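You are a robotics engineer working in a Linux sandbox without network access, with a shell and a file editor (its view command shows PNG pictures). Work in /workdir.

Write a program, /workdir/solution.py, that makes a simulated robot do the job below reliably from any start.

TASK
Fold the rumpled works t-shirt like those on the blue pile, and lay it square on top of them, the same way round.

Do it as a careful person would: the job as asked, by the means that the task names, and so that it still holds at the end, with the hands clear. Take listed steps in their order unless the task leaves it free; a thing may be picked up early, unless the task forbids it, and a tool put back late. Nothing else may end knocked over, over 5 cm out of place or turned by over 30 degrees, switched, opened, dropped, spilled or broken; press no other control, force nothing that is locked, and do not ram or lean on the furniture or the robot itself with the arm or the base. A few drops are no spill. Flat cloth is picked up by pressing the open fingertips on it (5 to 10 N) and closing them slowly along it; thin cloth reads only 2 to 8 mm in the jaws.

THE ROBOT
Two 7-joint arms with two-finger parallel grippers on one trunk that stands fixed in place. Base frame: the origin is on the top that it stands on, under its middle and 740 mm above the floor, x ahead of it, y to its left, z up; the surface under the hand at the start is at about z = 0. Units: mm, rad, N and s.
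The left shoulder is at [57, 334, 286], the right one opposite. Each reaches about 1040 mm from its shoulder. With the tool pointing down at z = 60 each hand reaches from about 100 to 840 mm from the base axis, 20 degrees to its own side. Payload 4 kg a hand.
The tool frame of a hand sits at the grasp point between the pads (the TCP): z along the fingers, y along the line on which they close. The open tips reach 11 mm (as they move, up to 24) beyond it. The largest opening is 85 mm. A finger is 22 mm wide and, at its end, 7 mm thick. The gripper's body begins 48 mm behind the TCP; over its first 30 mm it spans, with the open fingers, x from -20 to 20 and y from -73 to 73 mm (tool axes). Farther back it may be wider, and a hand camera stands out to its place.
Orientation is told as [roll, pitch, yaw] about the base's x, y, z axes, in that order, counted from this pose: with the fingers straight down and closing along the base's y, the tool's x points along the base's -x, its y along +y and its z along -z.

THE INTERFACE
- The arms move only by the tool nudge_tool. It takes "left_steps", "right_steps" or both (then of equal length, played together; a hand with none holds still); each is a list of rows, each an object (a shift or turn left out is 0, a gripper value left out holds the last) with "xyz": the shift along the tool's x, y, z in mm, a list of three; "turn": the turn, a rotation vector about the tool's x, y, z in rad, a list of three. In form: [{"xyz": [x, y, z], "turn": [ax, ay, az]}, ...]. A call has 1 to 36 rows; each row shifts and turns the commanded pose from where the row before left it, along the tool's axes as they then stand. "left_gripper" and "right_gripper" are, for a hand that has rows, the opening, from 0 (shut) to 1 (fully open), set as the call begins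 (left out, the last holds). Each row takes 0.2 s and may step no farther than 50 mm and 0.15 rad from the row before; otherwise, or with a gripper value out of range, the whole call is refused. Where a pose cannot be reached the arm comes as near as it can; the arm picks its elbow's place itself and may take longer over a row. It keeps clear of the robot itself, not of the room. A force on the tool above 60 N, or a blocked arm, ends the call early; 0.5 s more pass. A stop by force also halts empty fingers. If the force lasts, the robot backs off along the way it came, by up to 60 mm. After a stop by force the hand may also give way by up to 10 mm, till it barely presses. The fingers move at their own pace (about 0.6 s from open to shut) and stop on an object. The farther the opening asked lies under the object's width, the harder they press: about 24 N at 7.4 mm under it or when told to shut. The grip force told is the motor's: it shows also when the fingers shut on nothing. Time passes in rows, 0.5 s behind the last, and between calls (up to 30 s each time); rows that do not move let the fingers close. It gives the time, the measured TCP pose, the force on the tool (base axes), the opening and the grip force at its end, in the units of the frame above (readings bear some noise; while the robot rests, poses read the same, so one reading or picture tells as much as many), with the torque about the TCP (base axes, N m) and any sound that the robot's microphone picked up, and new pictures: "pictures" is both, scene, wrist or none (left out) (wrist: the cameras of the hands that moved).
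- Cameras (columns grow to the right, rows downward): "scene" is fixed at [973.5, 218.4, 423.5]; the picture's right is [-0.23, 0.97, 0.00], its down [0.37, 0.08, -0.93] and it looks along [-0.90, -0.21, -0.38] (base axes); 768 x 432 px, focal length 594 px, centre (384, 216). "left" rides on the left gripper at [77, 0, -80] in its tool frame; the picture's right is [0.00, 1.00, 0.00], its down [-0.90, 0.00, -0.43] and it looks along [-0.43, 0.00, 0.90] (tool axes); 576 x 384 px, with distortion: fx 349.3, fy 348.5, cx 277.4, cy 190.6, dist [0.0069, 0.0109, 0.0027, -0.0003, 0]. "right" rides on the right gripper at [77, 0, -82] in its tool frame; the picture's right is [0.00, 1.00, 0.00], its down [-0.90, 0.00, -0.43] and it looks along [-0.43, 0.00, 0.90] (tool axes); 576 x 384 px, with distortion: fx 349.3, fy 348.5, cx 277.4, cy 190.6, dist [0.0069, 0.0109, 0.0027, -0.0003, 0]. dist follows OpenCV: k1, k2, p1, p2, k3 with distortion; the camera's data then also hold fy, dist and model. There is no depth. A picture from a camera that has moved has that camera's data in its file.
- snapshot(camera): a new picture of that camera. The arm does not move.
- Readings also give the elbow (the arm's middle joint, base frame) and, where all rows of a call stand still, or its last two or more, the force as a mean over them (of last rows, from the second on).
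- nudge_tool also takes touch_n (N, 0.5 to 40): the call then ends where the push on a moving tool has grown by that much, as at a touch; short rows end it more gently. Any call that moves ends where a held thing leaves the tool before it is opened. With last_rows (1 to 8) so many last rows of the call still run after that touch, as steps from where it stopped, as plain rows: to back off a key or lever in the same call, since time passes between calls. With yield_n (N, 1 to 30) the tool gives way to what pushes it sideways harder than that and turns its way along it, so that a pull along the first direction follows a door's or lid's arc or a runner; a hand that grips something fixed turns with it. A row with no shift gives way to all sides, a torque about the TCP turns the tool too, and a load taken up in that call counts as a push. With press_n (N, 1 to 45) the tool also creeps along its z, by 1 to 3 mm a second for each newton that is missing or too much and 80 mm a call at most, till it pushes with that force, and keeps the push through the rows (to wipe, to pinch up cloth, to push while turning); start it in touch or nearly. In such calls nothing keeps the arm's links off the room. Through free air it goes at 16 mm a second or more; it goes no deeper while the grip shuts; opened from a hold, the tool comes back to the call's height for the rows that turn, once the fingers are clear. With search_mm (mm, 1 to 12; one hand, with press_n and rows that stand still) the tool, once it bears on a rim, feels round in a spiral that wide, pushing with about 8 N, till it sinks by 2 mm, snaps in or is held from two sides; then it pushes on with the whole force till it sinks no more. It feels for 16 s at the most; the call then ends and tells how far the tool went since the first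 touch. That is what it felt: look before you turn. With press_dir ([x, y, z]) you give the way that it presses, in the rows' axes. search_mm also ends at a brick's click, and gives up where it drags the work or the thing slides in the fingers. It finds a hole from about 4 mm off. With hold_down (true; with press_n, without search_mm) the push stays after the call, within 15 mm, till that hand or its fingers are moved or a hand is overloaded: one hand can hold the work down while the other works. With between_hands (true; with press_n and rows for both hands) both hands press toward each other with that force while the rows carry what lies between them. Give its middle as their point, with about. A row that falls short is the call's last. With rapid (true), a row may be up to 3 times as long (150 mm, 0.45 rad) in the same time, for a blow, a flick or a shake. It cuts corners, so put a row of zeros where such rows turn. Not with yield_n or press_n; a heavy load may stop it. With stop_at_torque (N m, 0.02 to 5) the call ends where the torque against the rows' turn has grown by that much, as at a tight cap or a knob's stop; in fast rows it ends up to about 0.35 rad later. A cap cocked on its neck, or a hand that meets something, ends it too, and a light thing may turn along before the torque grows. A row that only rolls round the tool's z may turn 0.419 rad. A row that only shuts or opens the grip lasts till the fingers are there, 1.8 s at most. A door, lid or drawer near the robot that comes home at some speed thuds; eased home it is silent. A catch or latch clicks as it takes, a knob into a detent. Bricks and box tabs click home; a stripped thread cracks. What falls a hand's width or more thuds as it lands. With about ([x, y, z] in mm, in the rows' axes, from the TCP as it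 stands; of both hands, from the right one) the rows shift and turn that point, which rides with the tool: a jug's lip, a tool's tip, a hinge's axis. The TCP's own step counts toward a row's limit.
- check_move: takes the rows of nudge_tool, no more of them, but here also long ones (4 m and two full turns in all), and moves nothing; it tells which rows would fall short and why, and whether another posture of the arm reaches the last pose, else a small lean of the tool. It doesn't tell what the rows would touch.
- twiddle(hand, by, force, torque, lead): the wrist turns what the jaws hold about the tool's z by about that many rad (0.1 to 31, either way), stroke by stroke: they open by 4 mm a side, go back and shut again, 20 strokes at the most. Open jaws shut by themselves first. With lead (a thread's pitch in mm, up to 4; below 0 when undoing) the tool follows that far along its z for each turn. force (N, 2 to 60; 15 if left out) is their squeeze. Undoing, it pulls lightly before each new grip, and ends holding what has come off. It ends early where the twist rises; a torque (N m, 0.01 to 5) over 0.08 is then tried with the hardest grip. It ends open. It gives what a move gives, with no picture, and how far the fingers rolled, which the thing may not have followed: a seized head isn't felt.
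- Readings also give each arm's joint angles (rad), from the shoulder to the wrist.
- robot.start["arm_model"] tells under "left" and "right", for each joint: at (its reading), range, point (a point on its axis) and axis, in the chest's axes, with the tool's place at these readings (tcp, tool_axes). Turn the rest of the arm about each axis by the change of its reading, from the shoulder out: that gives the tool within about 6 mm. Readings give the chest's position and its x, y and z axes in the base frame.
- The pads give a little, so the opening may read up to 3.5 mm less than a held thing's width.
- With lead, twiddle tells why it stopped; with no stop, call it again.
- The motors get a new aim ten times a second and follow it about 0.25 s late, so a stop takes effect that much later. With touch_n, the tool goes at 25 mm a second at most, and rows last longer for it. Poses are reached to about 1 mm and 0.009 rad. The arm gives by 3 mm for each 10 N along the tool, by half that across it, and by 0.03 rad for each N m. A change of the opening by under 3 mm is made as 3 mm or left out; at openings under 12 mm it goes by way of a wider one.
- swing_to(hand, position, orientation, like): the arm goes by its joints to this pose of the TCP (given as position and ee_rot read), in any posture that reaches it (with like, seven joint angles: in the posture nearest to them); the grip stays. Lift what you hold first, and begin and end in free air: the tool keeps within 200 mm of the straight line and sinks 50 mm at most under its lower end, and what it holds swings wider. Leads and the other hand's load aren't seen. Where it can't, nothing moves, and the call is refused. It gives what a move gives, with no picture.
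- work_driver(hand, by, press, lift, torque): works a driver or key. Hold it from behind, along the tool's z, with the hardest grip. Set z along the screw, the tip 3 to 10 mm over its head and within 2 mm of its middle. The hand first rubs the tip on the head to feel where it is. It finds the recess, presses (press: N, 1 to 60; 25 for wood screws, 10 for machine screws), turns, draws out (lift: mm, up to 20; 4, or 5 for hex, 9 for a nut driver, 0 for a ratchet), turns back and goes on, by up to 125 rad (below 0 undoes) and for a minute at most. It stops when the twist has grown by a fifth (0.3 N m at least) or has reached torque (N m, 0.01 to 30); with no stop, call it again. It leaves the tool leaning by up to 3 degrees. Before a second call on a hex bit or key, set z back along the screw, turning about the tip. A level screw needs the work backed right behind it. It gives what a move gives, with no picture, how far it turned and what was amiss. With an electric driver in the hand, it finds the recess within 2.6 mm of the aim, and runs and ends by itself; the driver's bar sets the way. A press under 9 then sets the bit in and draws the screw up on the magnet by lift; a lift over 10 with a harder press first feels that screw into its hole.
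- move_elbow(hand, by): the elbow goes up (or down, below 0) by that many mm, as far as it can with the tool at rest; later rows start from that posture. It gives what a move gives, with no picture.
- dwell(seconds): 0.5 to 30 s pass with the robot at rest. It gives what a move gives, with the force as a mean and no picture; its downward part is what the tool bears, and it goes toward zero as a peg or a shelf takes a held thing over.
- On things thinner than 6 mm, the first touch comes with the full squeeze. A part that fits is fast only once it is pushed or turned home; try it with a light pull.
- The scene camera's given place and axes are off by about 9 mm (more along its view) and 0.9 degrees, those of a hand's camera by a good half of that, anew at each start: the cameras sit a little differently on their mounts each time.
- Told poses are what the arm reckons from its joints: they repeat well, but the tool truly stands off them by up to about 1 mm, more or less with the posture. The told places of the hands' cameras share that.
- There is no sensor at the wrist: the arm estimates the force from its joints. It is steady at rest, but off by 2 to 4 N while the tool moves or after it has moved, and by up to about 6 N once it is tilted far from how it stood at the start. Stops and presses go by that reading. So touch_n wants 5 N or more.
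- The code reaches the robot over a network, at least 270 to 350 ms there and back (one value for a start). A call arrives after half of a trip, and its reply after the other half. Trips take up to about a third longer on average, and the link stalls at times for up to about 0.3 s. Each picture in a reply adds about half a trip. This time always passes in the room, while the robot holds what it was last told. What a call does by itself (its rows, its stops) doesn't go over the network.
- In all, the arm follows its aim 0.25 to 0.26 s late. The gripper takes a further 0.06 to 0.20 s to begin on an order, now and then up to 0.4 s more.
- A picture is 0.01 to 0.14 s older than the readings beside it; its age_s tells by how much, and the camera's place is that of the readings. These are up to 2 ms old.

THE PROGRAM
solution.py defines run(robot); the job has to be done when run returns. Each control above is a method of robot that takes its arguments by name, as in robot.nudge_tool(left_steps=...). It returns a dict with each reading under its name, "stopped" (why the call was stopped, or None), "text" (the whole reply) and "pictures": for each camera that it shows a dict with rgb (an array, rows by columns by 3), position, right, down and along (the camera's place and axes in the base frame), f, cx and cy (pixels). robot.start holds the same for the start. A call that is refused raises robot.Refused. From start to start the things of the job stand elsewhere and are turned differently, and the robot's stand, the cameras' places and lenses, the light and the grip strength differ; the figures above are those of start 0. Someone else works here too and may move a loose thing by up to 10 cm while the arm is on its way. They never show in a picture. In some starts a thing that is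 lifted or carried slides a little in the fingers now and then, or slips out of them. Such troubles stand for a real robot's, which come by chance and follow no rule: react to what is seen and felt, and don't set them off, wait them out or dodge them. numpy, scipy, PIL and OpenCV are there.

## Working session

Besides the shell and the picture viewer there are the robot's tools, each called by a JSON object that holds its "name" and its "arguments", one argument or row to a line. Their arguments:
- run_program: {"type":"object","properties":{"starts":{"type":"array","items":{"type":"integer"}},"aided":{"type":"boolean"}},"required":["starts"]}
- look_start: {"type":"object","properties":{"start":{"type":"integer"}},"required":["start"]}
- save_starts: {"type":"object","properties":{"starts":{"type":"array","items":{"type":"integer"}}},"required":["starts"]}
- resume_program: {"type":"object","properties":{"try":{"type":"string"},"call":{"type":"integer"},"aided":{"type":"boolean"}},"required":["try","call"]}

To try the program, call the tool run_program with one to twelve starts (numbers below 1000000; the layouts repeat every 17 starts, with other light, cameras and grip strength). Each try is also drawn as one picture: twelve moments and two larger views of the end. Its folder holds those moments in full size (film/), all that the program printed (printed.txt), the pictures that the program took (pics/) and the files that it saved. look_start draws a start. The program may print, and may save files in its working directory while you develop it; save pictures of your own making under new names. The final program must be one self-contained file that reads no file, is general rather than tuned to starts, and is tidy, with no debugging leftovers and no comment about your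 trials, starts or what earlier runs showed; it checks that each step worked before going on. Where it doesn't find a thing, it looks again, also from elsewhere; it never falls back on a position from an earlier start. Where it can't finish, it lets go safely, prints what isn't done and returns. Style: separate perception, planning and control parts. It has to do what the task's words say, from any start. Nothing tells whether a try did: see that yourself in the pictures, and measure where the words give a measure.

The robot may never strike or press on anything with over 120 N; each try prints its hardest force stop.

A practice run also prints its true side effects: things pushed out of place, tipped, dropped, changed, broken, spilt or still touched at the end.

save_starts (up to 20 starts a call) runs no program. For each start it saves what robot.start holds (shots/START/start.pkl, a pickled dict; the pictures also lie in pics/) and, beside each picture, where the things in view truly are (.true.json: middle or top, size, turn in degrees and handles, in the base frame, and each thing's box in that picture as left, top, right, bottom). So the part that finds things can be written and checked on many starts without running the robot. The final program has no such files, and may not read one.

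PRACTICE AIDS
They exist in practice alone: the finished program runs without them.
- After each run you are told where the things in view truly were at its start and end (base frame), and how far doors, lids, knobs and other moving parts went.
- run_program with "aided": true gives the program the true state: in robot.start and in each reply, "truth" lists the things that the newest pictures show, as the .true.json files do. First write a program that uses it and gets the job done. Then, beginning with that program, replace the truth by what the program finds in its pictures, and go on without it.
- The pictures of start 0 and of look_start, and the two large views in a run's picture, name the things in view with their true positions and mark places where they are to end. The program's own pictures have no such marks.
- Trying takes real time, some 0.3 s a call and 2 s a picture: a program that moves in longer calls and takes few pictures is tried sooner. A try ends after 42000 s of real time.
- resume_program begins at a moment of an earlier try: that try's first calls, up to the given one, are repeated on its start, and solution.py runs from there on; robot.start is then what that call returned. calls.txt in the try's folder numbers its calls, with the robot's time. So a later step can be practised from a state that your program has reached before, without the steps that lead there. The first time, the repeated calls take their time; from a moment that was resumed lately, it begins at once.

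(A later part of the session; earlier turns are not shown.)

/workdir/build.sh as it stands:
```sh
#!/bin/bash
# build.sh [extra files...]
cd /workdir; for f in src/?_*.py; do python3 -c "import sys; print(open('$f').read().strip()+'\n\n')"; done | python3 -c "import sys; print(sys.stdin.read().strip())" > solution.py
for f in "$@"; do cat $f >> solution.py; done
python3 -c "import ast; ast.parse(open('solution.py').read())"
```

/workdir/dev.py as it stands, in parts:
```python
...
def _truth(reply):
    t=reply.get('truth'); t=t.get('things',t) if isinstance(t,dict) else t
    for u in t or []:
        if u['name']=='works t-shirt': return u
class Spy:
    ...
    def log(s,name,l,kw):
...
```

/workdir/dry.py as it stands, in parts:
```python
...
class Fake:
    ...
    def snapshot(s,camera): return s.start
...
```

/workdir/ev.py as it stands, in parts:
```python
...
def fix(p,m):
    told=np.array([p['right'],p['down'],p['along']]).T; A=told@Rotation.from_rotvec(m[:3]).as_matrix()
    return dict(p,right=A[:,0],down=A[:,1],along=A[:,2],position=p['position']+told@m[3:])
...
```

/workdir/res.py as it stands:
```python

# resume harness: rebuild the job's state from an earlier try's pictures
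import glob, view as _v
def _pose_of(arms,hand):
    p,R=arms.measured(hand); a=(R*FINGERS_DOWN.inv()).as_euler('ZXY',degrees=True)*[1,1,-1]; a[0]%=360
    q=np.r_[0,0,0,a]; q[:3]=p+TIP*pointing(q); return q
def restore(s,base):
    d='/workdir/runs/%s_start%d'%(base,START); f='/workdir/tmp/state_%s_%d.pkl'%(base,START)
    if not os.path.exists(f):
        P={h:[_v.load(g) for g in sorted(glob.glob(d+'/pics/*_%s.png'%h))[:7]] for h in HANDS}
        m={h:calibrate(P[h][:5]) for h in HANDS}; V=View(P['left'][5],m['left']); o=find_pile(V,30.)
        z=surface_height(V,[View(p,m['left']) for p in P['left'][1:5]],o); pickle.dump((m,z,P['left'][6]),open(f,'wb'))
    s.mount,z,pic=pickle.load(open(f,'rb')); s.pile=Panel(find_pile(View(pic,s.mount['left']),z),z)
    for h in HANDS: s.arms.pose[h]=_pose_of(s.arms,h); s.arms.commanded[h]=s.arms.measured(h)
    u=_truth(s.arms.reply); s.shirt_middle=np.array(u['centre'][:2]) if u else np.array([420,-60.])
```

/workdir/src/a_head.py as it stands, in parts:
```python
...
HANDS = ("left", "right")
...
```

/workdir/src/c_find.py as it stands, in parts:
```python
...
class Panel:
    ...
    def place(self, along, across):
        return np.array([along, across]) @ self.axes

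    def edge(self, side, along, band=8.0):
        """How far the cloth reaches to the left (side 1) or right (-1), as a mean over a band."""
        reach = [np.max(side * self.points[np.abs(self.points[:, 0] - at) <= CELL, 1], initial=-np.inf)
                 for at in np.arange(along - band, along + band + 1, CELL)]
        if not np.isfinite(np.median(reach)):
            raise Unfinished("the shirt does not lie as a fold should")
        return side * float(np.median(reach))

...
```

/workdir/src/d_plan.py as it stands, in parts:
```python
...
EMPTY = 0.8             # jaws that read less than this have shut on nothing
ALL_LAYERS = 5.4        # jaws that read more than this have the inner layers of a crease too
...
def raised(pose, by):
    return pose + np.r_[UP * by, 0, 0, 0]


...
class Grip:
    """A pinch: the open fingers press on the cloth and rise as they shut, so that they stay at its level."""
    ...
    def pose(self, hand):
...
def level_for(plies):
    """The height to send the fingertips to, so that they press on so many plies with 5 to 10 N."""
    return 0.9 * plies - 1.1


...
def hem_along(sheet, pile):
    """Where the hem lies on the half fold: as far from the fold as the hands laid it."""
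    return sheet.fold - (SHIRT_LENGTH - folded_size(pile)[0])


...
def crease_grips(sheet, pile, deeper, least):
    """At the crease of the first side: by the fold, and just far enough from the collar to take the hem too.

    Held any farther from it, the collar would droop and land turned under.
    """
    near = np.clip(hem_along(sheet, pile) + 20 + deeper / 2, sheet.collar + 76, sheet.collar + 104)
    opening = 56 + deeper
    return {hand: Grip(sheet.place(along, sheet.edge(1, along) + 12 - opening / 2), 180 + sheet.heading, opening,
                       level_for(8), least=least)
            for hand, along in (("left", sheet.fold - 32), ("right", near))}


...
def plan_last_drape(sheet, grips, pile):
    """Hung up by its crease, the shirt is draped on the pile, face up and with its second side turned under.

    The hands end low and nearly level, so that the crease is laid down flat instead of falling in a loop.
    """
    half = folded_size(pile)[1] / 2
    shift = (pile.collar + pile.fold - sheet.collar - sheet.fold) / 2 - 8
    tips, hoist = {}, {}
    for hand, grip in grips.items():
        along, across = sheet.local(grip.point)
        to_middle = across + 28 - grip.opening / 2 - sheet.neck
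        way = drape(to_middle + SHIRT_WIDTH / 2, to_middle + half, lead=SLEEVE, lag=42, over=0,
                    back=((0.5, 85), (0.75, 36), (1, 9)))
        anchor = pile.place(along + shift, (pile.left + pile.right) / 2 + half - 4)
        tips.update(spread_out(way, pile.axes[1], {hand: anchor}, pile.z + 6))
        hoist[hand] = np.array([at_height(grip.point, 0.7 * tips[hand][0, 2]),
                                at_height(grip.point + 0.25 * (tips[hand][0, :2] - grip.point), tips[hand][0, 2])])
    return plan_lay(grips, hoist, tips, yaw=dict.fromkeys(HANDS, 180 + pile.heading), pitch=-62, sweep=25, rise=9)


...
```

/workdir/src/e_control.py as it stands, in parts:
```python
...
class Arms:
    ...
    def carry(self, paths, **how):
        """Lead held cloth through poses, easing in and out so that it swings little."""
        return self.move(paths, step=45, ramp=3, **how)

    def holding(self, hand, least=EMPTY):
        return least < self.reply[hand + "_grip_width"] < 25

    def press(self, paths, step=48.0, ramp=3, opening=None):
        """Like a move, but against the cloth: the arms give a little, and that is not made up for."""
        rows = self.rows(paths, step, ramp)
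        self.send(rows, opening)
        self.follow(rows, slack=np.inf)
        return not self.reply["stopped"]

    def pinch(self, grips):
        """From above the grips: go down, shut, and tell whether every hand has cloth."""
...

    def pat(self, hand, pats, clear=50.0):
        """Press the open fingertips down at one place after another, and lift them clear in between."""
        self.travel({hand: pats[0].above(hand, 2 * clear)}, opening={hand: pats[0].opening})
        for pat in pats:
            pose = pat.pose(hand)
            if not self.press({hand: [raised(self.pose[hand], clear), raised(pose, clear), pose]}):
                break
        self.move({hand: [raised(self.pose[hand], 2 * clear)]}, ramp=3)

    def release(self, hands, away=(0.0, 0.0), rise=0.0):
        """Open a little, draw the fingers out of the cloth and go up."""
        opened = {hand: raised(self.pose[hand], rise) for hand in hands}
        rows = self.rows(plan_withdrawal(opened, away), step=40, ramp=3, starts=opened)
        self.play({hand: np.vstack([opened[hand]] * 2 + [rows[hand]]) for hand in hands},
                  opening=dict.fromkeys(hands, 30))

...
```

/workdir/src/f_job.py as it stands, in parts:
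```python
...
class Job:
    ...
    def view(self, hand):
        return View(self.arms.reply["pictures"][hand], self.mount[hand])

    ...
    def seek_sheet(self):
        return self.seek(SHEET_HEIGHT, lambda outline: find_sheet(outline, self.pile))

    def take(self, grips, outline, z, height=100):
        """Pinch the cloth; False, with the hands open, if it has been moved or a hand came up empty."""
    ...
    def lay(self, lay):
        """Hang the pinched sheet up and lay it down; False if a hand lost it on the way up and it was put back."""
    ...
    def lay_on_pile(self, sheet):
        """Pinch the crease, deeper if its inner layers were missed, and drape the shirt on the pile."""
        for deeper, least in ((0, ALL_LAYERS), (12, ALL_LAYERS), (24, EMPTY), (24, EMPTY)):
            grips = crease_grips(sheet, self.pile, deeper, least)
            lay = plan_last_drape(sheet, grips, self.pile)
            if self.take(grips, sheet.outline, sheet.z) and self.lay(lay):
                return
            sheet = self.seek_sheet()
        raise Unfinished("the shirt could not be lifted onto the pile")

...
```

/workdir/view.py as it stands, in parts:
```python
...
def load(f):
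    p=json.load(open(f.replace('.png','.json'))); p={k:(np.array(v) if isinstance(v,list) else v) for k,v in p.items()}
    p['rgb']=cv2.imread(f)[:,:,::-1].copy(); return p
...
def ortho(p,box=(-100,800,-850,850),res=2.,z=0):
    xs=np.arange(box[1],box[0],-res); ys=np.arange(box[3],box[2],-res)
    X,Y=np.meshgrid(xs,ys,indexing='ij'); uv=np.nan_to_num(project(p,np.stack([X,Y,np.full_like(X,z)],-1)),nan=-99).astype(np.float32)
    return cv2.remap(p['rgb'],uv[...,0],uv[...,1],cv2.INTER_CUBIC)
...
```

View /workdir/tmp/m.png

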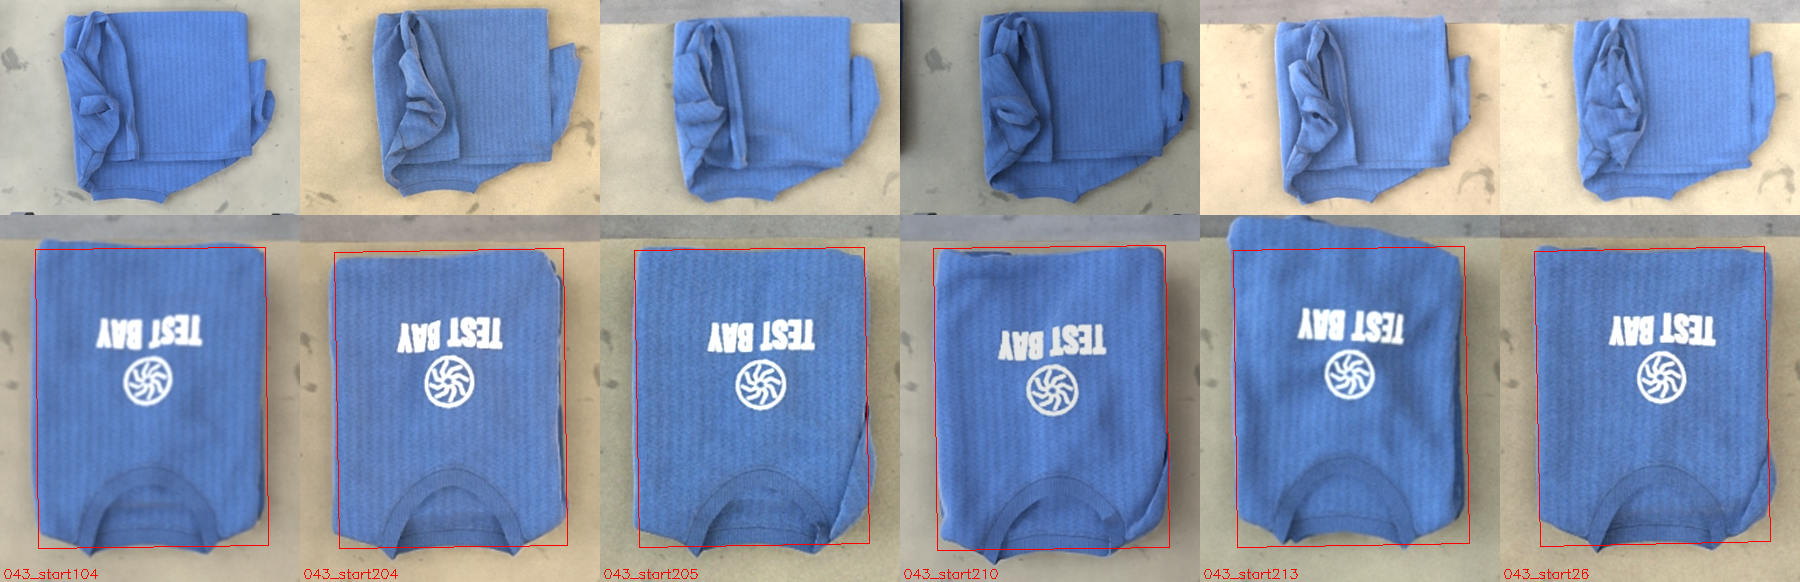

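```bash
cd /workdir && cat t_hem.py; python3 - <<'E'
import re,glob,numpy as np
for d in sum([sorted(glob.glob('runs/%s*'%a)) for a in ('030','037','039','043')],[]):
    L=open(d+'/log.txt').read().splitlines(); cor=None; out=''
    for l in L:
        m=re.search(r'cloth (\[\[.*\]\]) neck (\[.*?\])',l)
        if m: cor=eval(m.group(1))
        m=re.search(r'panel z(\d+) deg (\S+) collar (\S+) fold (\S+) len (\S+)',l)
        if m and int(m.group(1))<14: pan=list(map(float,m.groups()[1:]))
        if 'lay_on_pile.take.pinch.press[5]' in l:
            m=re.search(r'\| r \[(\d+), (-?\d+)',l); x=int(m.group(1)); out+=' || L%d deg%.1f pinch-collar %d  pinch-hemL %d pinch-hemR %d'%(pan[3],pan[0],x-pan[1],x-cor[0][0],x-cor[1][0])
        if 'lay_on_pile.take.pinch.press[1]' in l or 'lay_on_pile.lay.carry' in l: out+=' '+'/'.join(re.findall(r'w(\d+\.\d)',l))
    print(d[5:],out)
E
```

```text
import ev,sys,glob,pickle,cv2,numpy as np,view
S=ev.S
def strip(p,M,sh,lat=(250,-250),al=(0,150),res=1.0):
    A,C=np.meshgrid(np.arange(al[1],al[0],-res),np.arange(lat[0],lat[1],-res),indexing='ij')
    X=(np.stack([A+sh.collar,C+sh.neck],-1)@sh.axes); uv=view.project(ev.fix(p,M),np.dstack([X,np.full(A.shape,8.)])).astype(np.float32)
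    return cv2.remap(p['rgb'],uv[...,0],uv[...,1],cv2.INTER_CUBIC)
rows=[]
for d in sum([sorted(glob.glob('runs/%s*'%a)) for a in sys.argv[1:]],[]):
    M=pickle.load(open('tmp/cal_%s.pkl'%d[5:],'rb'))['right']
    R=[p for p in map(view.load,sorted(glob.glob(d+'/pics/*_right.png'))) if p['position'][2]>600]; ims=[]
    for p in R[2:]:
        o=[o for o in S.find_outlines(S.View(p,M),10.) if o.middle[1]<150]
        if not o: continue
        try: sh=S.Panel(o[0],10.)
        except S.Unfinished: continue
        if abs(sh.length-368)>22: continue
        if not (S.side_is_open(sh) or sh.reach(1).min()>95): continue
        im=strip(p,M,sh,lat=(260,-260) if S.side_is_open(sh) else (140,-100)); im=np.clip(im*(200/np.median(im[:30,100:200,2])),0,255).astype(np.uint8)
        h=int(150-(2*sh.length-667)); im[h,::6]=(255,0,0); im[h,1::6]=(255,0,0); cv2.putText(im,'%s L%d'%(d[5:],sh.length),(2,12),0,0.4,(255,255,255),1); ims.append(im)
    r=np.hstack(ims[:2]); rows.append(np.pad(r,((0,0),(0,760-r.shape[1]),(0,0))))
h=(len(rows)+1)//2
while len(rows)<2*h: rows.append(rows[0]*0)
cv2.imwrite('tmp/m.png',np.hstack([np.vstack(rows[:h]),np.vstack(rows[h:])])[:,:,::-1])
030_start23  || L351 deg1.7 pinch-collar 71  pinch-hemL -72 pinch-hemR 21 18.9/19.5 6.7/7.6 6.3/7.1 6.1/6.7 6.1/6.7 6.1/6.7
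030_start24  || L360 deg-0.3 pinch-collar 84  pinch-hemL -25 pinch-hemR 20 19.9/16.4 9.0/6.6 7.0/6.2 7.0/6.2 6.6/6.2 6.6/5.9
030_start35  || L366 deg0.1 pinch-collar 95  pinch-hemL 29 pinch-hemR 32 19.1/19.1 8.2/8.6 7.4/7.4 7.0/7.0 7.0/7.0 7.0/6.6
030_start39  || L367 deg-0.5 pinch-collar 97  pinch-hemL 35 pinch-hemR 16 19.6/19.2 7.7/7.7 6.8/6.8 6.8/6.5 6.8/6.0 6.8/4.8
030_start46  || L364 deg0.0 pinch-collar 91  pinch-hemL 28 pinch-hemR 29 18.4/19.6 6.8/6.8 6.8/6.8 6.8/6.4 6.8/6.4 6.4/6.0
030_start48  || L356 deg0.7 pinch-collar 74  pinch-hemL 28 pinch-hemR 27 18.0/18.0 6.9/6.3 6.3/6.3 6.3/6.0 6.3/6.0 6.3/5.1
037_start20  || L361 deg0.8 pinch-collar 84  pinch-hemL 30 pinch-hemR 23 18.9/19.2 7.0/8.1 6.3/7.8 6.3/7.0 6.3/7.0 6.3/7.0
037_start25  || L357 deg1.0 pinch-collar 76  pinch-hemL 3 pinch-hemR 17 19.7/20.1 8.2/7.5 7.5/7.1 7.5/7.1 7.1/7.1 7.1/7.1
037_start26  || L362 deg0.5 pinch-collar 86  pinch-hemL 14 pinch-hemR 17 20.0/20.0 8.5/7.2 7.2/6.8 7.2/6.4 7.2/6.4 7.2/6.4
037_start27  || L366 deg1.4 pinch-collar 93  pinch-hemL 28 pinch-hemR 20 18.8/18.0 6.8/6.4 6.4/5.6 6.4/5.2 6.0/4.8 6.4/5.2
037_start32  || L367 deg1.0 pinch-collar 96  pinch-hemL 13 pinch-hemR 21 20.0/20.0 8.5/7.6 7.6/6.8 7.2/6.5 7.2/6.5 7.6/6.5
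037_start33  || L367 deg0.8 pinch-collar 96  pinch-hemL 11 pinch-hemR 14 20.0/19.5 7.5/7.5 7.3/7.5 6.8/7.3 6.8/7.3 6.8/7.5
039_start102  || L380 deg-0.1 pinch-collar 102  pinch-hemL -1 pinch-hemR 5 19.7/19.1 8.4/7.2 8.1/6.7 7.5/6.4 7.2/6.4 7.2/6.4
039_start104  || L383 deg0.6 pinch-collar 103  pinch-hemL 13 pinch-hemR -1 20.4/19.0 7.5/8.5 4.4/8.2 4.4/7.5 4.1/7.5 3.7/7.5
039_start115  || L378 deg1.0 pinch-collar 100  pinch-hemL 9 pinch-hemR 4 18.9/18.9 8.1/6.9 7.1/6.4 7.1/6.4 6.9/6.4 6.9/6.4
039_start119  || L367 deg1.5 pinch-collar 89  pinch-hemL 9 pinch-hemR 19 19.6/19.6 6.8/7.3 6.4/6.8 6.4/6.8 5.9/6.4 5.9/6.8
039_start121  || L369 deg1.3 pinch-collar 87  pinch-hemL 8 pinch-hemR 16 19.6/18.5 7.0/6.3 6.7/5.9 6.7/5.5 6.7/5.5 6.7/5.2
039_start132  || L359 deg1.9 pinch-collar 76  pinch-hemL 16 pinch-hemR 13 19.2/20.0 7.2/8.0 6.8/7.2 6.8/6.8 6.8/6.8 6.4/6.8
043_start104  || L384 deg1.1 pinch-collar 103  pinch-hemL 12 pinch-hemR 3 20.1/19.0 7.1/7.5 6.1/7.1 6.1/7.1 6.1/6.8 5.4/7.1
043_start204  || L367 deg1.9 pinch-collar 85  pinch-hemL 7 pinch-hemR 14 19.6/19.6 6.4/8.8 4.8/8.0 4.8/7.6 4.8/7.2 4.8/7.2
043_start205  || L367 deg1.0 pinch-collar 87  pinch-hemL 19 pinch-hemR 13 20.8/21.1 9.2/8.8 7.9/7.9 7.6/7.9 7.6/7.9 7.6/7.9
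043_start210  || L382 deg0.4 pinch-collar 104  pinch-hemL 20 pinch-hemR 9 19.9/19.2 7.2/6.8 6.8/6.5 6.8/6.5 6.8/6.5 6.8/6.8
043_start213  || L366 deg1.9 pinch-collar 85  pinch-hemL 8 pinch-hemR 8 20.0/20.8 7.2/6.4 5.1/4.8 4.8/4.8 4.8/4.8 4.8/4.8
043_start26  || L362 deg0.6 pinch-collar 81  pinch-hemL -36 pinch-hemR 12 19.6/20.8 7.5/8.1 7.2/6.8 7.2/6.4 6.8/6.4 6.8/6.4
```

```bash
cd /workdir && cat > t_pinch.py <<'E'
# close ortho views of the near crease pinch
import ev,sys,glob,pickle,cv2,numpy as np,view,re
S=ev.S; ims=[]
for d in sum([sorted(glob.glob('runs/%s*'%a)) for a in sys.argv[1:]],[]):
    M=pickle.load(open('tmp/cal_%s.pkl'%d[5:],'rb'))['right']; T=open(d+'/log.txt').read()
    x,y=map(int,re.findall(r'lay_on_pile.take.pinch.press\[5\].*?\| r \[(\d+), (-?\d+)',T)[-1]); w=re.findall(r'lay_on_pile.lay.carry.*\| r .* w(\S+)',T)[1]
    R=[p for p in map(view.load,sorted(glob.glob(d+'/pics/*_right.png'))) if p['position'][2]<300 and abs(p['position'][0]-x-77)<25 and abs(p['position'][1]-y)<20]
    box=(x-60,x+75,y-135,y+45); res=0.6
    im=view.ortho(ev.fix(R[-1],M),box,res,12)[:225,:300].astype(float); im=np.clip(im*190/np.median(im[40:140,150:,2]),0,255).astype(np.uint8)
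    f=lambda X,Y:(int((box[3]-Y)/res),int((box[1]-X)/res))
    cv2.rectangle(im,f(x+11,y+28),f(x-11,y-28),(255,0,0),1); cv2.putText(im,d[5:].replace('_start','/')+' w'+w,(2,220),0,0.5,(255,255,0),1); ims.append(im)
while len(ims)%6: ims.append(ims[0]*0)
cv2.imwrite('tmp/m.png',np.vstack([np.hstack(ims[i:i+6]) for i in range(0,len(ims),6)])[:,:,::-1])
E
python3 t_pinch.py 037 039 043
```

```text
/workdir/t_pinch.py:9: RuntimeWarning: invalid value encountered in divide
  im=view.ortho(ev.fix(R[-1],M),box,res,12)[:225,:300].astype(float); im=np.clip(im*190/np.median(im[40:140,150:,2]),0,255).astype(np.uint8)
/workdir/t_pinch.py:9: RuntimeWarning: invalid value encountered in cast
  im=view.ortho(ev.fix(R[-1],M),box,res,12)[:225,:300].astype(float); im=np.clip(im*190/np.median(im[40:140,150:,2]),0,255).astype(np.uint8)
```

View /workdir/tmp/m.png

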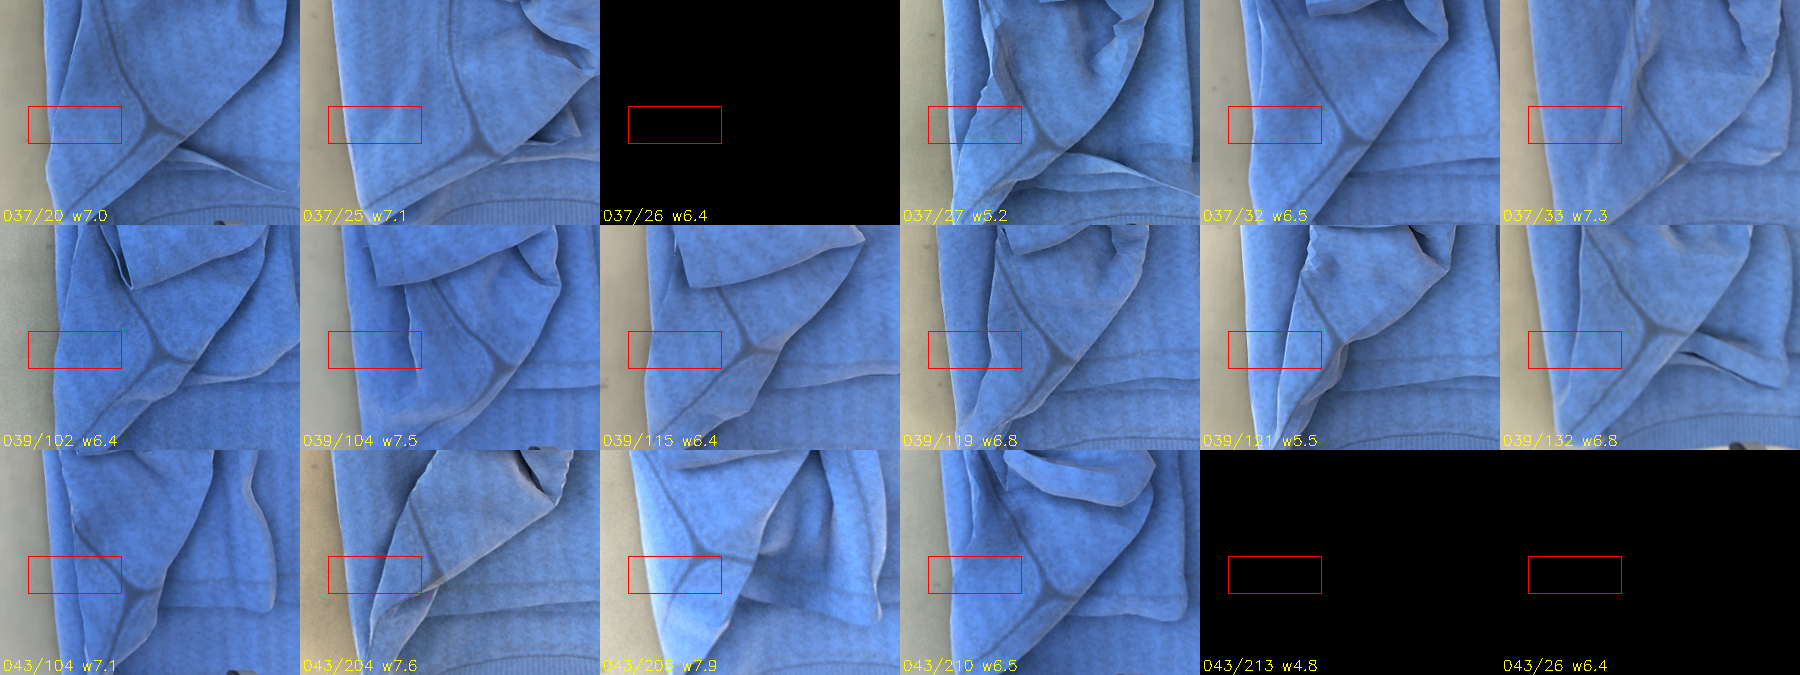

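```bash
cd /workdir && sed -i "s/if p\['position'\]\[2\]<300 and/if p['along'][2]<-0.8 and p['position'][2]<300 and/" t_pinch.py && python3 - <<'E'
import view,glob,cv2,numpy as np
d='/workdir/runs/043_start213'
for h in ('right','left'):
    for f in sorted(glob.glob(d+'/pics/*_%s.png'%h)): print(f[-13:],view.load(f)['position'].round(),end='; ')
    print()
R=[f for f in sorted(glob.glob(d+'/pics/*_right.png')) if view.load(f)['position'][2]<300 and view.load(f)['along'][2]<-.8][-1]
L=R.replace('right','left')
cv2.imwrite('tmp/m.png',cv2.resize(np.hstack([cv2.imread(R),cv2.imread(L)])[::-1,::-1],None,fx=1.5,fy=1.5,interpolation=cv2.INTER_CUBIC))
E
```

```text
000_right.png [299. -24. 414.]; 005_right.png [401. -80. 469.]; 006_right.png [540. -79. 469.]; 008_right.png [401. -80. 469.]; 009_right.png [340. -79. 685.]; 017_right.png [320.  -0. 669.]; 020_right.png [249.  89. 270.]; 030_right.png [320.  12. 669.]; 034_right.png [321.  14. 668.]; 038_right.png [ 334. -141.  201.]; 055_right.png [320. -49. 669.]; 059_right.png [460. 186. 200.]; 069_right.png [321. -60. 669.]; 073_right.png [387.  53. 205.]; 087_right.png [ 321. -114.  669.]; 096_right.png [384.  44. 229.]; 099_right.png [ 321. -115.  669.]; 125_right.png [384.  45. 229.]; 128_right.png [ 320. -114.  669.]; 
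/000_left.png [312. 245. 376.]; /005_left.png [400. 359. 470.]; /006_left.png [539. 360. 470.]; /008_left.png [400. 361. 470.]; /009_left.png [340. 360. 685.]; /012_left.png [320. 518. 669.]; /017_left.png [320. 524. 669.]; /030_left.png [320. 524. 669.]; /034_left.png [320. 524. 669.]; /038_left.png [296. 146. 192.]; /055_left.png [320. 524. 669.]; /059_left.png [635. 183. 200.]; /069_left.png [319. 524. 670.]; /073_left.png [634.  65. 205.]; /087_left.png [320. 525. 669.]; /090_left.png [353. 524. 450.]; /091_left.png [353. 634. 450.]; /092_left.png [352. 414. 449.]; /093_left.png [443. 524. 449.]; /099_left.png [320. 524. 669.]; /119_left.png [354. 524. 449.]; /120_left.png [353. 634. 449.]; /121_left.png [353. 414. 449.]; /122_left.png [443. 525. 449.]; /128_left.png [320. 524. 669.]; 
```

View /workdir/tmp/m.png

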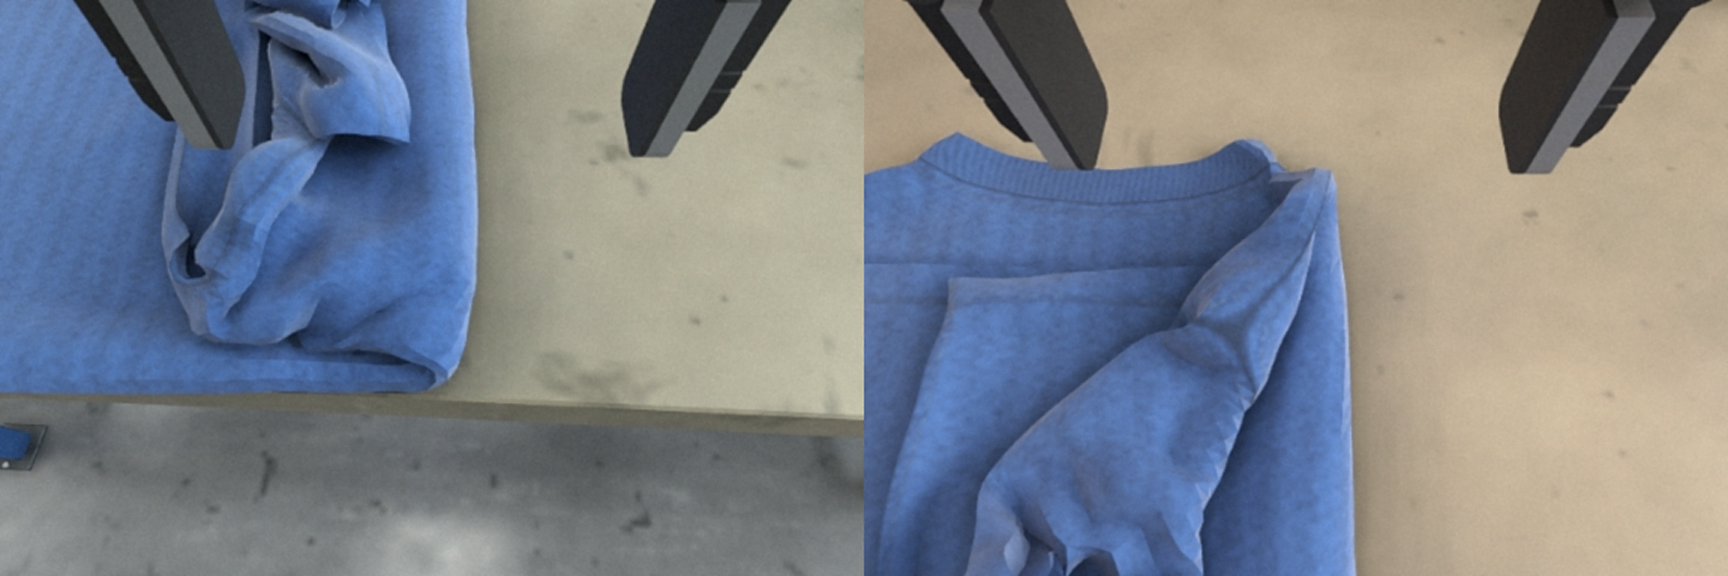

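```bash
cd /workdir && cat > t_inner.py <<'E'
import re,glob,sys,numpy as np
for d in sum([sorted(glob.glob('runs/%s*'%a)) for a in sys.argv[1:]],[]):
    L=open(d+'/log.txt').read().splitlines(); cor=None; out=''; before=None
    for l in L:
        m=re.search(r'cloth (\[\[.*\]\]) neck (\[.*?\])',l)
        if m: cor=np.array(eval(m.group(1)))
        if 'fold_first_side.take.pinch.press[5]' in l: before=cor
        if 'lay_on_pile.take.pinch.press[5]' in l:
            m=re.search(r'\| r \[(\d+), (-?\d+)',l); x,y=int(m.group(1)),int(m.group(2)); w=np.linalg.norm(before[0,:2]-before[1,:2])
            out+=' span %d hemL %s hemR moved %s inner bite %d |'%(w,cor[0]-[x,y,0],(cor[1]-before[1])[:2],(492+cor[0,1]+cor[1,1])/2-(y-28))
        if 'lay_on_pile.take.pinch.press[1]' in l or 'lay_on_pile.lay.carry' in l: out+=' '+'/'.join(re.findall(r'w(\d+\.\d)',l))
    print(d[5:],out[:130])
E
python3 t_inner.py 030 037 039 043
```

```text
030_start23  span 473 hemL [ 72 -13  32] hemR moved [ 4 19] inner bite 104 | 18.9/19.5 6.7/7.6 6.3/7.1 6.1/6.7 6.1/6.7 6.1/6.7
030_start24  span 468 hemL [ 25 -25  37] hemR moved [ 2 17] inner bite 96 | 19.9/16.4 9.0/6.6 7.0/6.2 7.0/6.2 6.6/6.2 6.6/5.9
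030_start35  span 470 hemL [ -29 -115   28] hemR moved [ 7 13] inner bite 49 | 19.1/19.1 8.2/8.6 7.4/7.4 7.0/7.0 7.0/7.0 7.0/6.6
030_start39  span 478 hemL [ -35 -108    9] hemR moved [ 6 16] inner bite 42 | 19.6/19.2 7.7/7.7 6.8/6.8 6.8/6.5 6.8/6.0 6.8/4.8
030_start46  span 474 hemL [ -28 -119   25] hemR moved [ 5 15] inner bite 44 | 18.4/19.6 6.8/6.8 6.8/6.8 6.8/6.4 6.8/6.4 6.4/6.0
030_start48  span 464 hemL [ -28 -119   19] hemR moved [ 6 14] inner bite 49 | 18.0/18.0 6.9/6.3 6.3/6.3 6.3/6.0 6.3/6.0 6.3/5.1
037_start20  span 473 hemL [ -30 -127   23] hemR moved [ 7 21] inner bite 47 | 18.9/19.2 7.0/8.1 6.3/7.8 6.3/7.0 6.3/7.0 6.3/7.0
037_start25  span 473 hemL [  -3 -120   23] hemR moved [ 9 14] inner bite 51 | 19.7/20.1 8.2/7.5 7.5/7.1 7.5/7.1 7.1/7.1 7.1/7.1
037_start26  span 470 hemL [ -14 -134   22] hemR moved [ 7 14] inner bite 43 | 20.0/20.0 8.5/7.2 7.2/6.8 7.2/6.4 7.2/6.4 7.2/6.4
037_start27  span 477 hemL [ -28 -118   40] hemR moved [12 19] inner bite 48 | 18.8/18.0 6.8/6.4 6.4/5.6 6.4/5.2 6.0/4.8 6.4/5.2
037_start32  span 472 hemL [ -13 -134   24] hemR moved [ 2 14] inner bite 46 | 20.0/20.0 8.5/7.6 7.6/6.8 7.2/6.5 7.2/6.5 7.6/6.5
037_start33  span 467 hemL [ -11 -121   10] hemR moved [ 4 19] inner bite 51 | 20.0/19.5 7.5/7.5 7.3/7.5 6.8/7.3 6.8/7.3 6.8/7.5
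039_start102  span 473 hemL [   1 -113   10] hemR moved [ 5 15] inner bite 47 | 19.7/19.1 8.4/7.2 8.1/6.7 7.5/6.4 7.2/6.4 7.2/6.4
039_start104  span 472 hemL [ -13 -128   23] hemR moved [10 15] inner bite 43 | 20.4/19.0 7.5/8.5 4.4/8.2 4.4/7.5 4.1/7.5 3.7/7.5
039_start115  span 472 hemL [  -9 -135   17] hemR moved [12 14] inner bite 42 | 18.9/18.9 8.1/6.9 7.1/6.4 7.1/6.4 6.9/6.4 6.9/6.4
039_start119  span 479 hemL [  -9 -132   22] hemR moved [ 4 24] inner bite 46 | 19.6/19.6 6.8/7.3 6.4/6.8 6.4/6.8 5.9/6.4 5.9/6.8
039_start121  span 475 hemL [  -8 -128   25] hemR moved [ 4 15] inner bite 45 | 19.6/18.5 7.0/6.3 6.7/5.9 6.7/5.5 6.7/5.5 6.7/5.2
039_start132  span 457 hemL [ -16 -115   31] hemR moved [ 7 14] inner bite 58 | 19.2/20.0 7.2/8.0 6.8/7.2 6.8/6.8 6.8/6.8 6.4/6.8
043_start104  span 474 hemL [ -12 -108   25] hemR moved [ 1 13] inner bite 50 | 20.1/19.0 7.1/7.5 6.1/7.1 6.1/7.1 6.1/6.8 5.4/7.1
043_start204  span 477 hemL [  -7 -139   25] hemR moved [11 18] inner bite 42 | 19.6/19.6 6.4/8.8 4.8/8.0 4.8/7.6 4.8/7.2 4.8/7.2
043_start205  span 453 hemL [ -19 -109   33] hemR moved [ 3 14] inner bite 63 | 20.8/21.1 9.2/8.8 7.9/7.9 7.6/7.9 7.6/7.9 7.6/7.9
043_start210  span 473 hemL [ -20 -119   20] hemR moved [11 12] inner bite 44 | 19.9/19.2 7.2/6.8 6.8/6.5 6.8/6.5 6.8/6.5 6.8/6.8
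043_start213  span 476 hemL [  -8 -139   17] hemR moved [12 17] inner bite 42 | 20.0/20.8 7.2/6.4 5.1/4.8 4.8/4.8 4.8/4.8 4.8/4.8
043_start26  span 468 hemL [ 36 -48  41] hemR moved [ 4 17] inner bite 86 | 19.6/20.8 7.5/8.1 7.2/6.8 7.2/6.4 6.8/6.4 6.8/6.4
```

```bash
cd /workdir && cat > x6.py <<'E'

VARIANTS={}
MARGIN,OPENING=12,56
def _do(s):
    restore(s,'043'); sheet=s.seek_sheet()
    near=np.clip(hem_along(sheet,s.pile)+20,sheet.collar+76,sheet.collar+104)
    grips={h:Grip(sheet.place(a,sheet.edge(1,a)+MARGIN-OPENING/2),180+sheet.heading,OPENING,level_for(8)) for h,a in (('left',sheet.fold-32),('right',near))}
    s.take(grips,sheet.outline,sheet.z)
    for up in (30,30,40,100,170):
        s.arms.carry({h:[raised(s.arms.pose[h],up)] for h in HANDS})
        r=s.arms.robot.snapshot(camera='scene'); u=_truth(r); print('     ',u and u['own_corners'])
Job.do=_do
E
./build.sh dev.py res.py x6.py
```

```text
(no output)
```

{"name": "resume_program", "arguments": {
  "try": "043_start213",
  "call": 49,
  "aided": true
}}

```text
start 213: the program ran to its end; ended at 196 s after 19 calls; force stops 0; side effects: ws shirt is still touched; picture: runs/044_start213/film.png
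truly, at the start (base frame, mm): works t-shirt middle [366.0, 43.0, 12.0], its own corners (two of the hem, then the upper outer ends) [[263.0, 238.0, 2.0], [362.0, -250.0, 2.0], [418.0, 39.0, 34.0], [512.0, 74.0, 28.0]], the middle of its top edge [161.0, 91.0, 2.0], 37% lying open; folded works t-shirt middle [376.0, 524.0, 29.0], turned 91.0 degrees; folded works t-shirt middle [359.0, 519.0, 9.0], turned 89.0 degrees
truly, at the end (base frame, mm): works t-shirt middle [463.0, 56.0, 199.0], its own corners (two of the hem, then the upper outer ends) [[519.0, -7.0, 96.0], [388.0, 6.0, 2.0], [456.0, 56.0, 1.0], [360.0, 8.0, 227.0]], the middle of its top edge [254.0, 43.0, 258.0], 9% lying open
Done: the shirt lies folded on the pile.
```

```bash
cd /workdir; d=$(ls -d runs/* | tail -1); cut -c1-150 $d/log.txt | tail -16
```

```text
6 travel.move.play[2] t=179.5 00:38:20  | l [557, 62, 125] F-1 w85.1 | r [309, 50, 125] F0 w84.8
      cloth [[301, -88, 17], [301, -274, 3], [443, -282, 1], [405, -1, 61]] neck [234.0, -46.0, 2.0] top 61.0 c [432.0, -82.0, 12.0] size None
7 pinch.press[5] t=181.8 00:38:37  | l [558, 61, 28] F4 w57.3 | r [309, 50, 29] F7 w56.8
8 pinch.press[1] t=183.3 00:39:16  | l [559, 59, 32] F8 w20.0 | r [312, 51, 32] F14 w20.8
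9 pinch.press[1] t=184.9 00:40:04  | l [558, 61, 33] F7 w8.0 | r [311, 52, 33] F10 w6.1
10 move.play[3] t=186.4 00:40:43  | l [556, 62, 58] F0 w6.4 | r [309, 50, 58] F0 w5.1
      [[300.0, -68.0, 13.0], [295.0, -255.0, 4.0], [438.0, -272.0, 1.0], [413.0, 1.0, 57.0]]
11 move.play[3] t=188.4 00:41:33  | l [556, 62, 89] F-2 w6.4 | r [309, 50, 89] F0 w5.1
      [[302.0, -62.0, 14.0], [298.0, -251.0, 5.0], [440.0, -269.0, 1.0], [417.0, -7.0, 56.0]]
12 move.play[3] t=190.5 00:42:21  | l [556, 62, 129] F-1 w6.4 | r [309, 50, 128] F0 w5.1
      [[307.0, -46.0, 13.0], [306.0, -234.0, 5.0], [447.0, -251.0, 1.0], [417.0, -38.0, 25.0]]
13 move.play[5] t=193.0 00:43:29  | l [557, 62, 229] F-2 w6.4 | r [309, 50, 229] F-1 w5.1
      [[340.0, -15.0, 34.0], [314.0, -159.0, 5.0], [456.0, -171.0, 1.0], [361.0, -9.0, 64.0]]
14 move.play[6] t=195.6 00:45:04  | l [557, 63, 398] F-2 w6.1 | r [309, 50, 398] F-1 w5.1
      [[517.0, -8.0, 96.0], [388.0, 6.0, 2.0], [456.0, 56.0, 1.0], [360.0, 12.0, 227.0]]
Done: the shirt lies folded on the pile.
```

```bash
cd /workdir && sed -i 's/^MARGIN,OPENING=.*/MARGIN,OPENING=7,60/; s/for up in (30,30,40,100,170)/for up in (30,340)/' x6.py && ./build.sh dev.py res.py x6.py
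```

```text
(no output)
```

{"name": "resume_program", "arguments": {
  "try": "043_start213",
  "call": 49,
  "aided": true
}}

```text
start 213: the program ran to its end; ended at 185 s after 13 calls; force stops 0; side effects: ws shirt is still touched; picture: runs/045_start213/film.png
truly, at the start (base frame, mm): works t-shirt middle [366.0, 43.0, 12.0], its own corners (two of the hem, then the upper outer ends) [[263.0, 238.0, 2.0], [362.0, -250.0, 2.0], [418.0, 39.0, 34.0], [512.0, 74.0, 28.0]], the middle of its top edge [161.0, 91.0, 2.0], 37% lying open; folded works t-shirt middle [376.0, 524.0, 29.0], turned 91.0 degrees; folded works t-shirt middle [359.0, 519.0, 9.0], turned 89.0 degrees
truly, at the end (base frame, mm): works t-shirt middle [425.0, 44.0, 234.0], its own corners (two of the hem, then the upper outer ends) [[295.0, 15.0, 270.0], [266.0, 26.0, 61.0], [430.0, 34.0, 1.0], [358.0, -4.0, 258.0]], the middle of its top edge [249.0, 68.0, 270.0], 7% lying open
Done: the shirt lies folded on the pile.
```

```bash
cd /workdir; d=$(ls -d runs/* | tail -1); cut -c1-150 $d/log.txt | tail -8
```

```text
7 pinch.press[5] t=175.6 00:47:58  | l [558, 54, 27] F6 w61.1 | r [310, 43, 27] F6 w60.8
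8 pinch.press[1] t=177.6 00:48:52  | l [560, 51, 32] F9 w20.3 | r [312, 44, 31] F14 w19.5
9 pinch.press[1] t=179.3 00:49:36  | l [558, 54, 33] F5 w7.7 | r [311, 45, 32] F8 w9.1
10 move.play[3] t=180.9 00:50:15  | l [557, 55, 58] F-2 w6.7 | r [310, 43, 58] F0 w8.3
      [[296.0, -59.0, 21.0], [297.0, -256.0, 4.0], [439.0, -273.0, 1.0], [416.0, -10.0, 57.0]]
11 move.play[10] t=184.3 00:51:39  | l [557, 55, 399] F0 w6.7 | r [310, 43, 399] F-1 w8.3
      [[295.0, 14.0, 270.0], [266.0, 29.0, 61.0], [430.0, 34.0, 1.0], [358.0, -4.0, 258.0]]
Done: the shirt lies folded on the pile.
```

```bash
cd /workdir && python3 - <<'E'
def sub(f,a,b):
    s=open(f).read(); assert s.count(a)==1,(f,a); open(f,'w').write(s.replace(a,b))
sub('src/d_plan.py','''    opening = 56 + deeper
    return {hand: Grip(sheet.place(along, sheet.edge(1, along) + 12 - opening / 2),''','''    opening = 60 + deeper
    return {hand: Grip(sheet.place(along, sheet.edge(1, along) + 7 - opening / 2),''')
sub('src/d_plan.py','pitch=-62, sweep=25, rise=9','pitch=-62, sweep=31, rise=9')
sub('src/e_control.py','''    def pat(self''','''    def try_hold(self, grips):
        """Lift a pinch a little, so that only what is truly held stays in the jaws; let go if that is too little."""
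        self.carry({hand: [raised(self.pose[hand], 30)] for hand in grips})
        if all(self.holding(hand, grip.least) for hand, grip in grips.items()):
            return True
        self.carry({hand: [raised(self.pose[hand], -26)] for hand in grips})
        self.release(grips)
        return False

    def pat(self''')
sub('src/f_job.py','((0, ALL_LAYERS), (12, ALL_LAYERS), (24, EMPTY), (24, EMPTY))','((0, ALL_LAYERS), (10, ALL_LAYERS), (20, EMPTY), (20, EMPTY))')
sub('src/f_job.py','''            if self.take(grips, sheet.outline, sheet.z) and self.lay(lay):
                return
''','''            if self.take(grips, sheet.outline, sheet.z) and self.arms.try_hold(grips) and self.lay(lay):
                return
''')
E
./build.sh; for s in 205 210; do python3 hmap.py runs/043_start$s a b; cp tmp/m.png tmp/h$s.png; done; for s in 104 204 26; do python3 hmap.py runs/043_start$s a b; done; python3 -c "
import cv2,numpy as np
cv2.imwrite('tmp/m.png',np.vstack([cv2.imread('tmp/h205.png'),cv2.imread('tmp/h210.png')]))"
```

```text
a pcts 5,25,50,75,95,99 [50. 54. 60. 66. 72. 76.] sd 7.5
b pcts 5,25,50,75,95,99 [48. 52. 56. 62. 66. 66.] sd 5.6
a pcts 5,25,50,75,95,99 [54. 58. 64. 70. 74. 76.] sd 6.7
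b pcts 5,25,50,75,95,99 [50. 56. 60. 64. 66. 70.] sd 4.9
a pcts 5,25,50,75,95,99 [50. 56. 62. 68. 74. 76.] sd 7.7
b pcts 5,25,50,75,95,99 [48. 54. 58. 62. 68. 72.] sd 6.4
a pcts 5,25,50,75,95,99 [52. 58. 62. 66. 72. 74.] sd 6.0
b pcts 5,25,50,75,95,99 [52. 56. 60. 64. 68. 70.] sd 5.9
a pcts 5,25,50,75,95,99 [52. 58. 62. 66. 70. 74.] sd 5.8
b pcts 5,25,50,75,95,99 [52. 56. 60. 62. 68. 70.] sd 5.3
```

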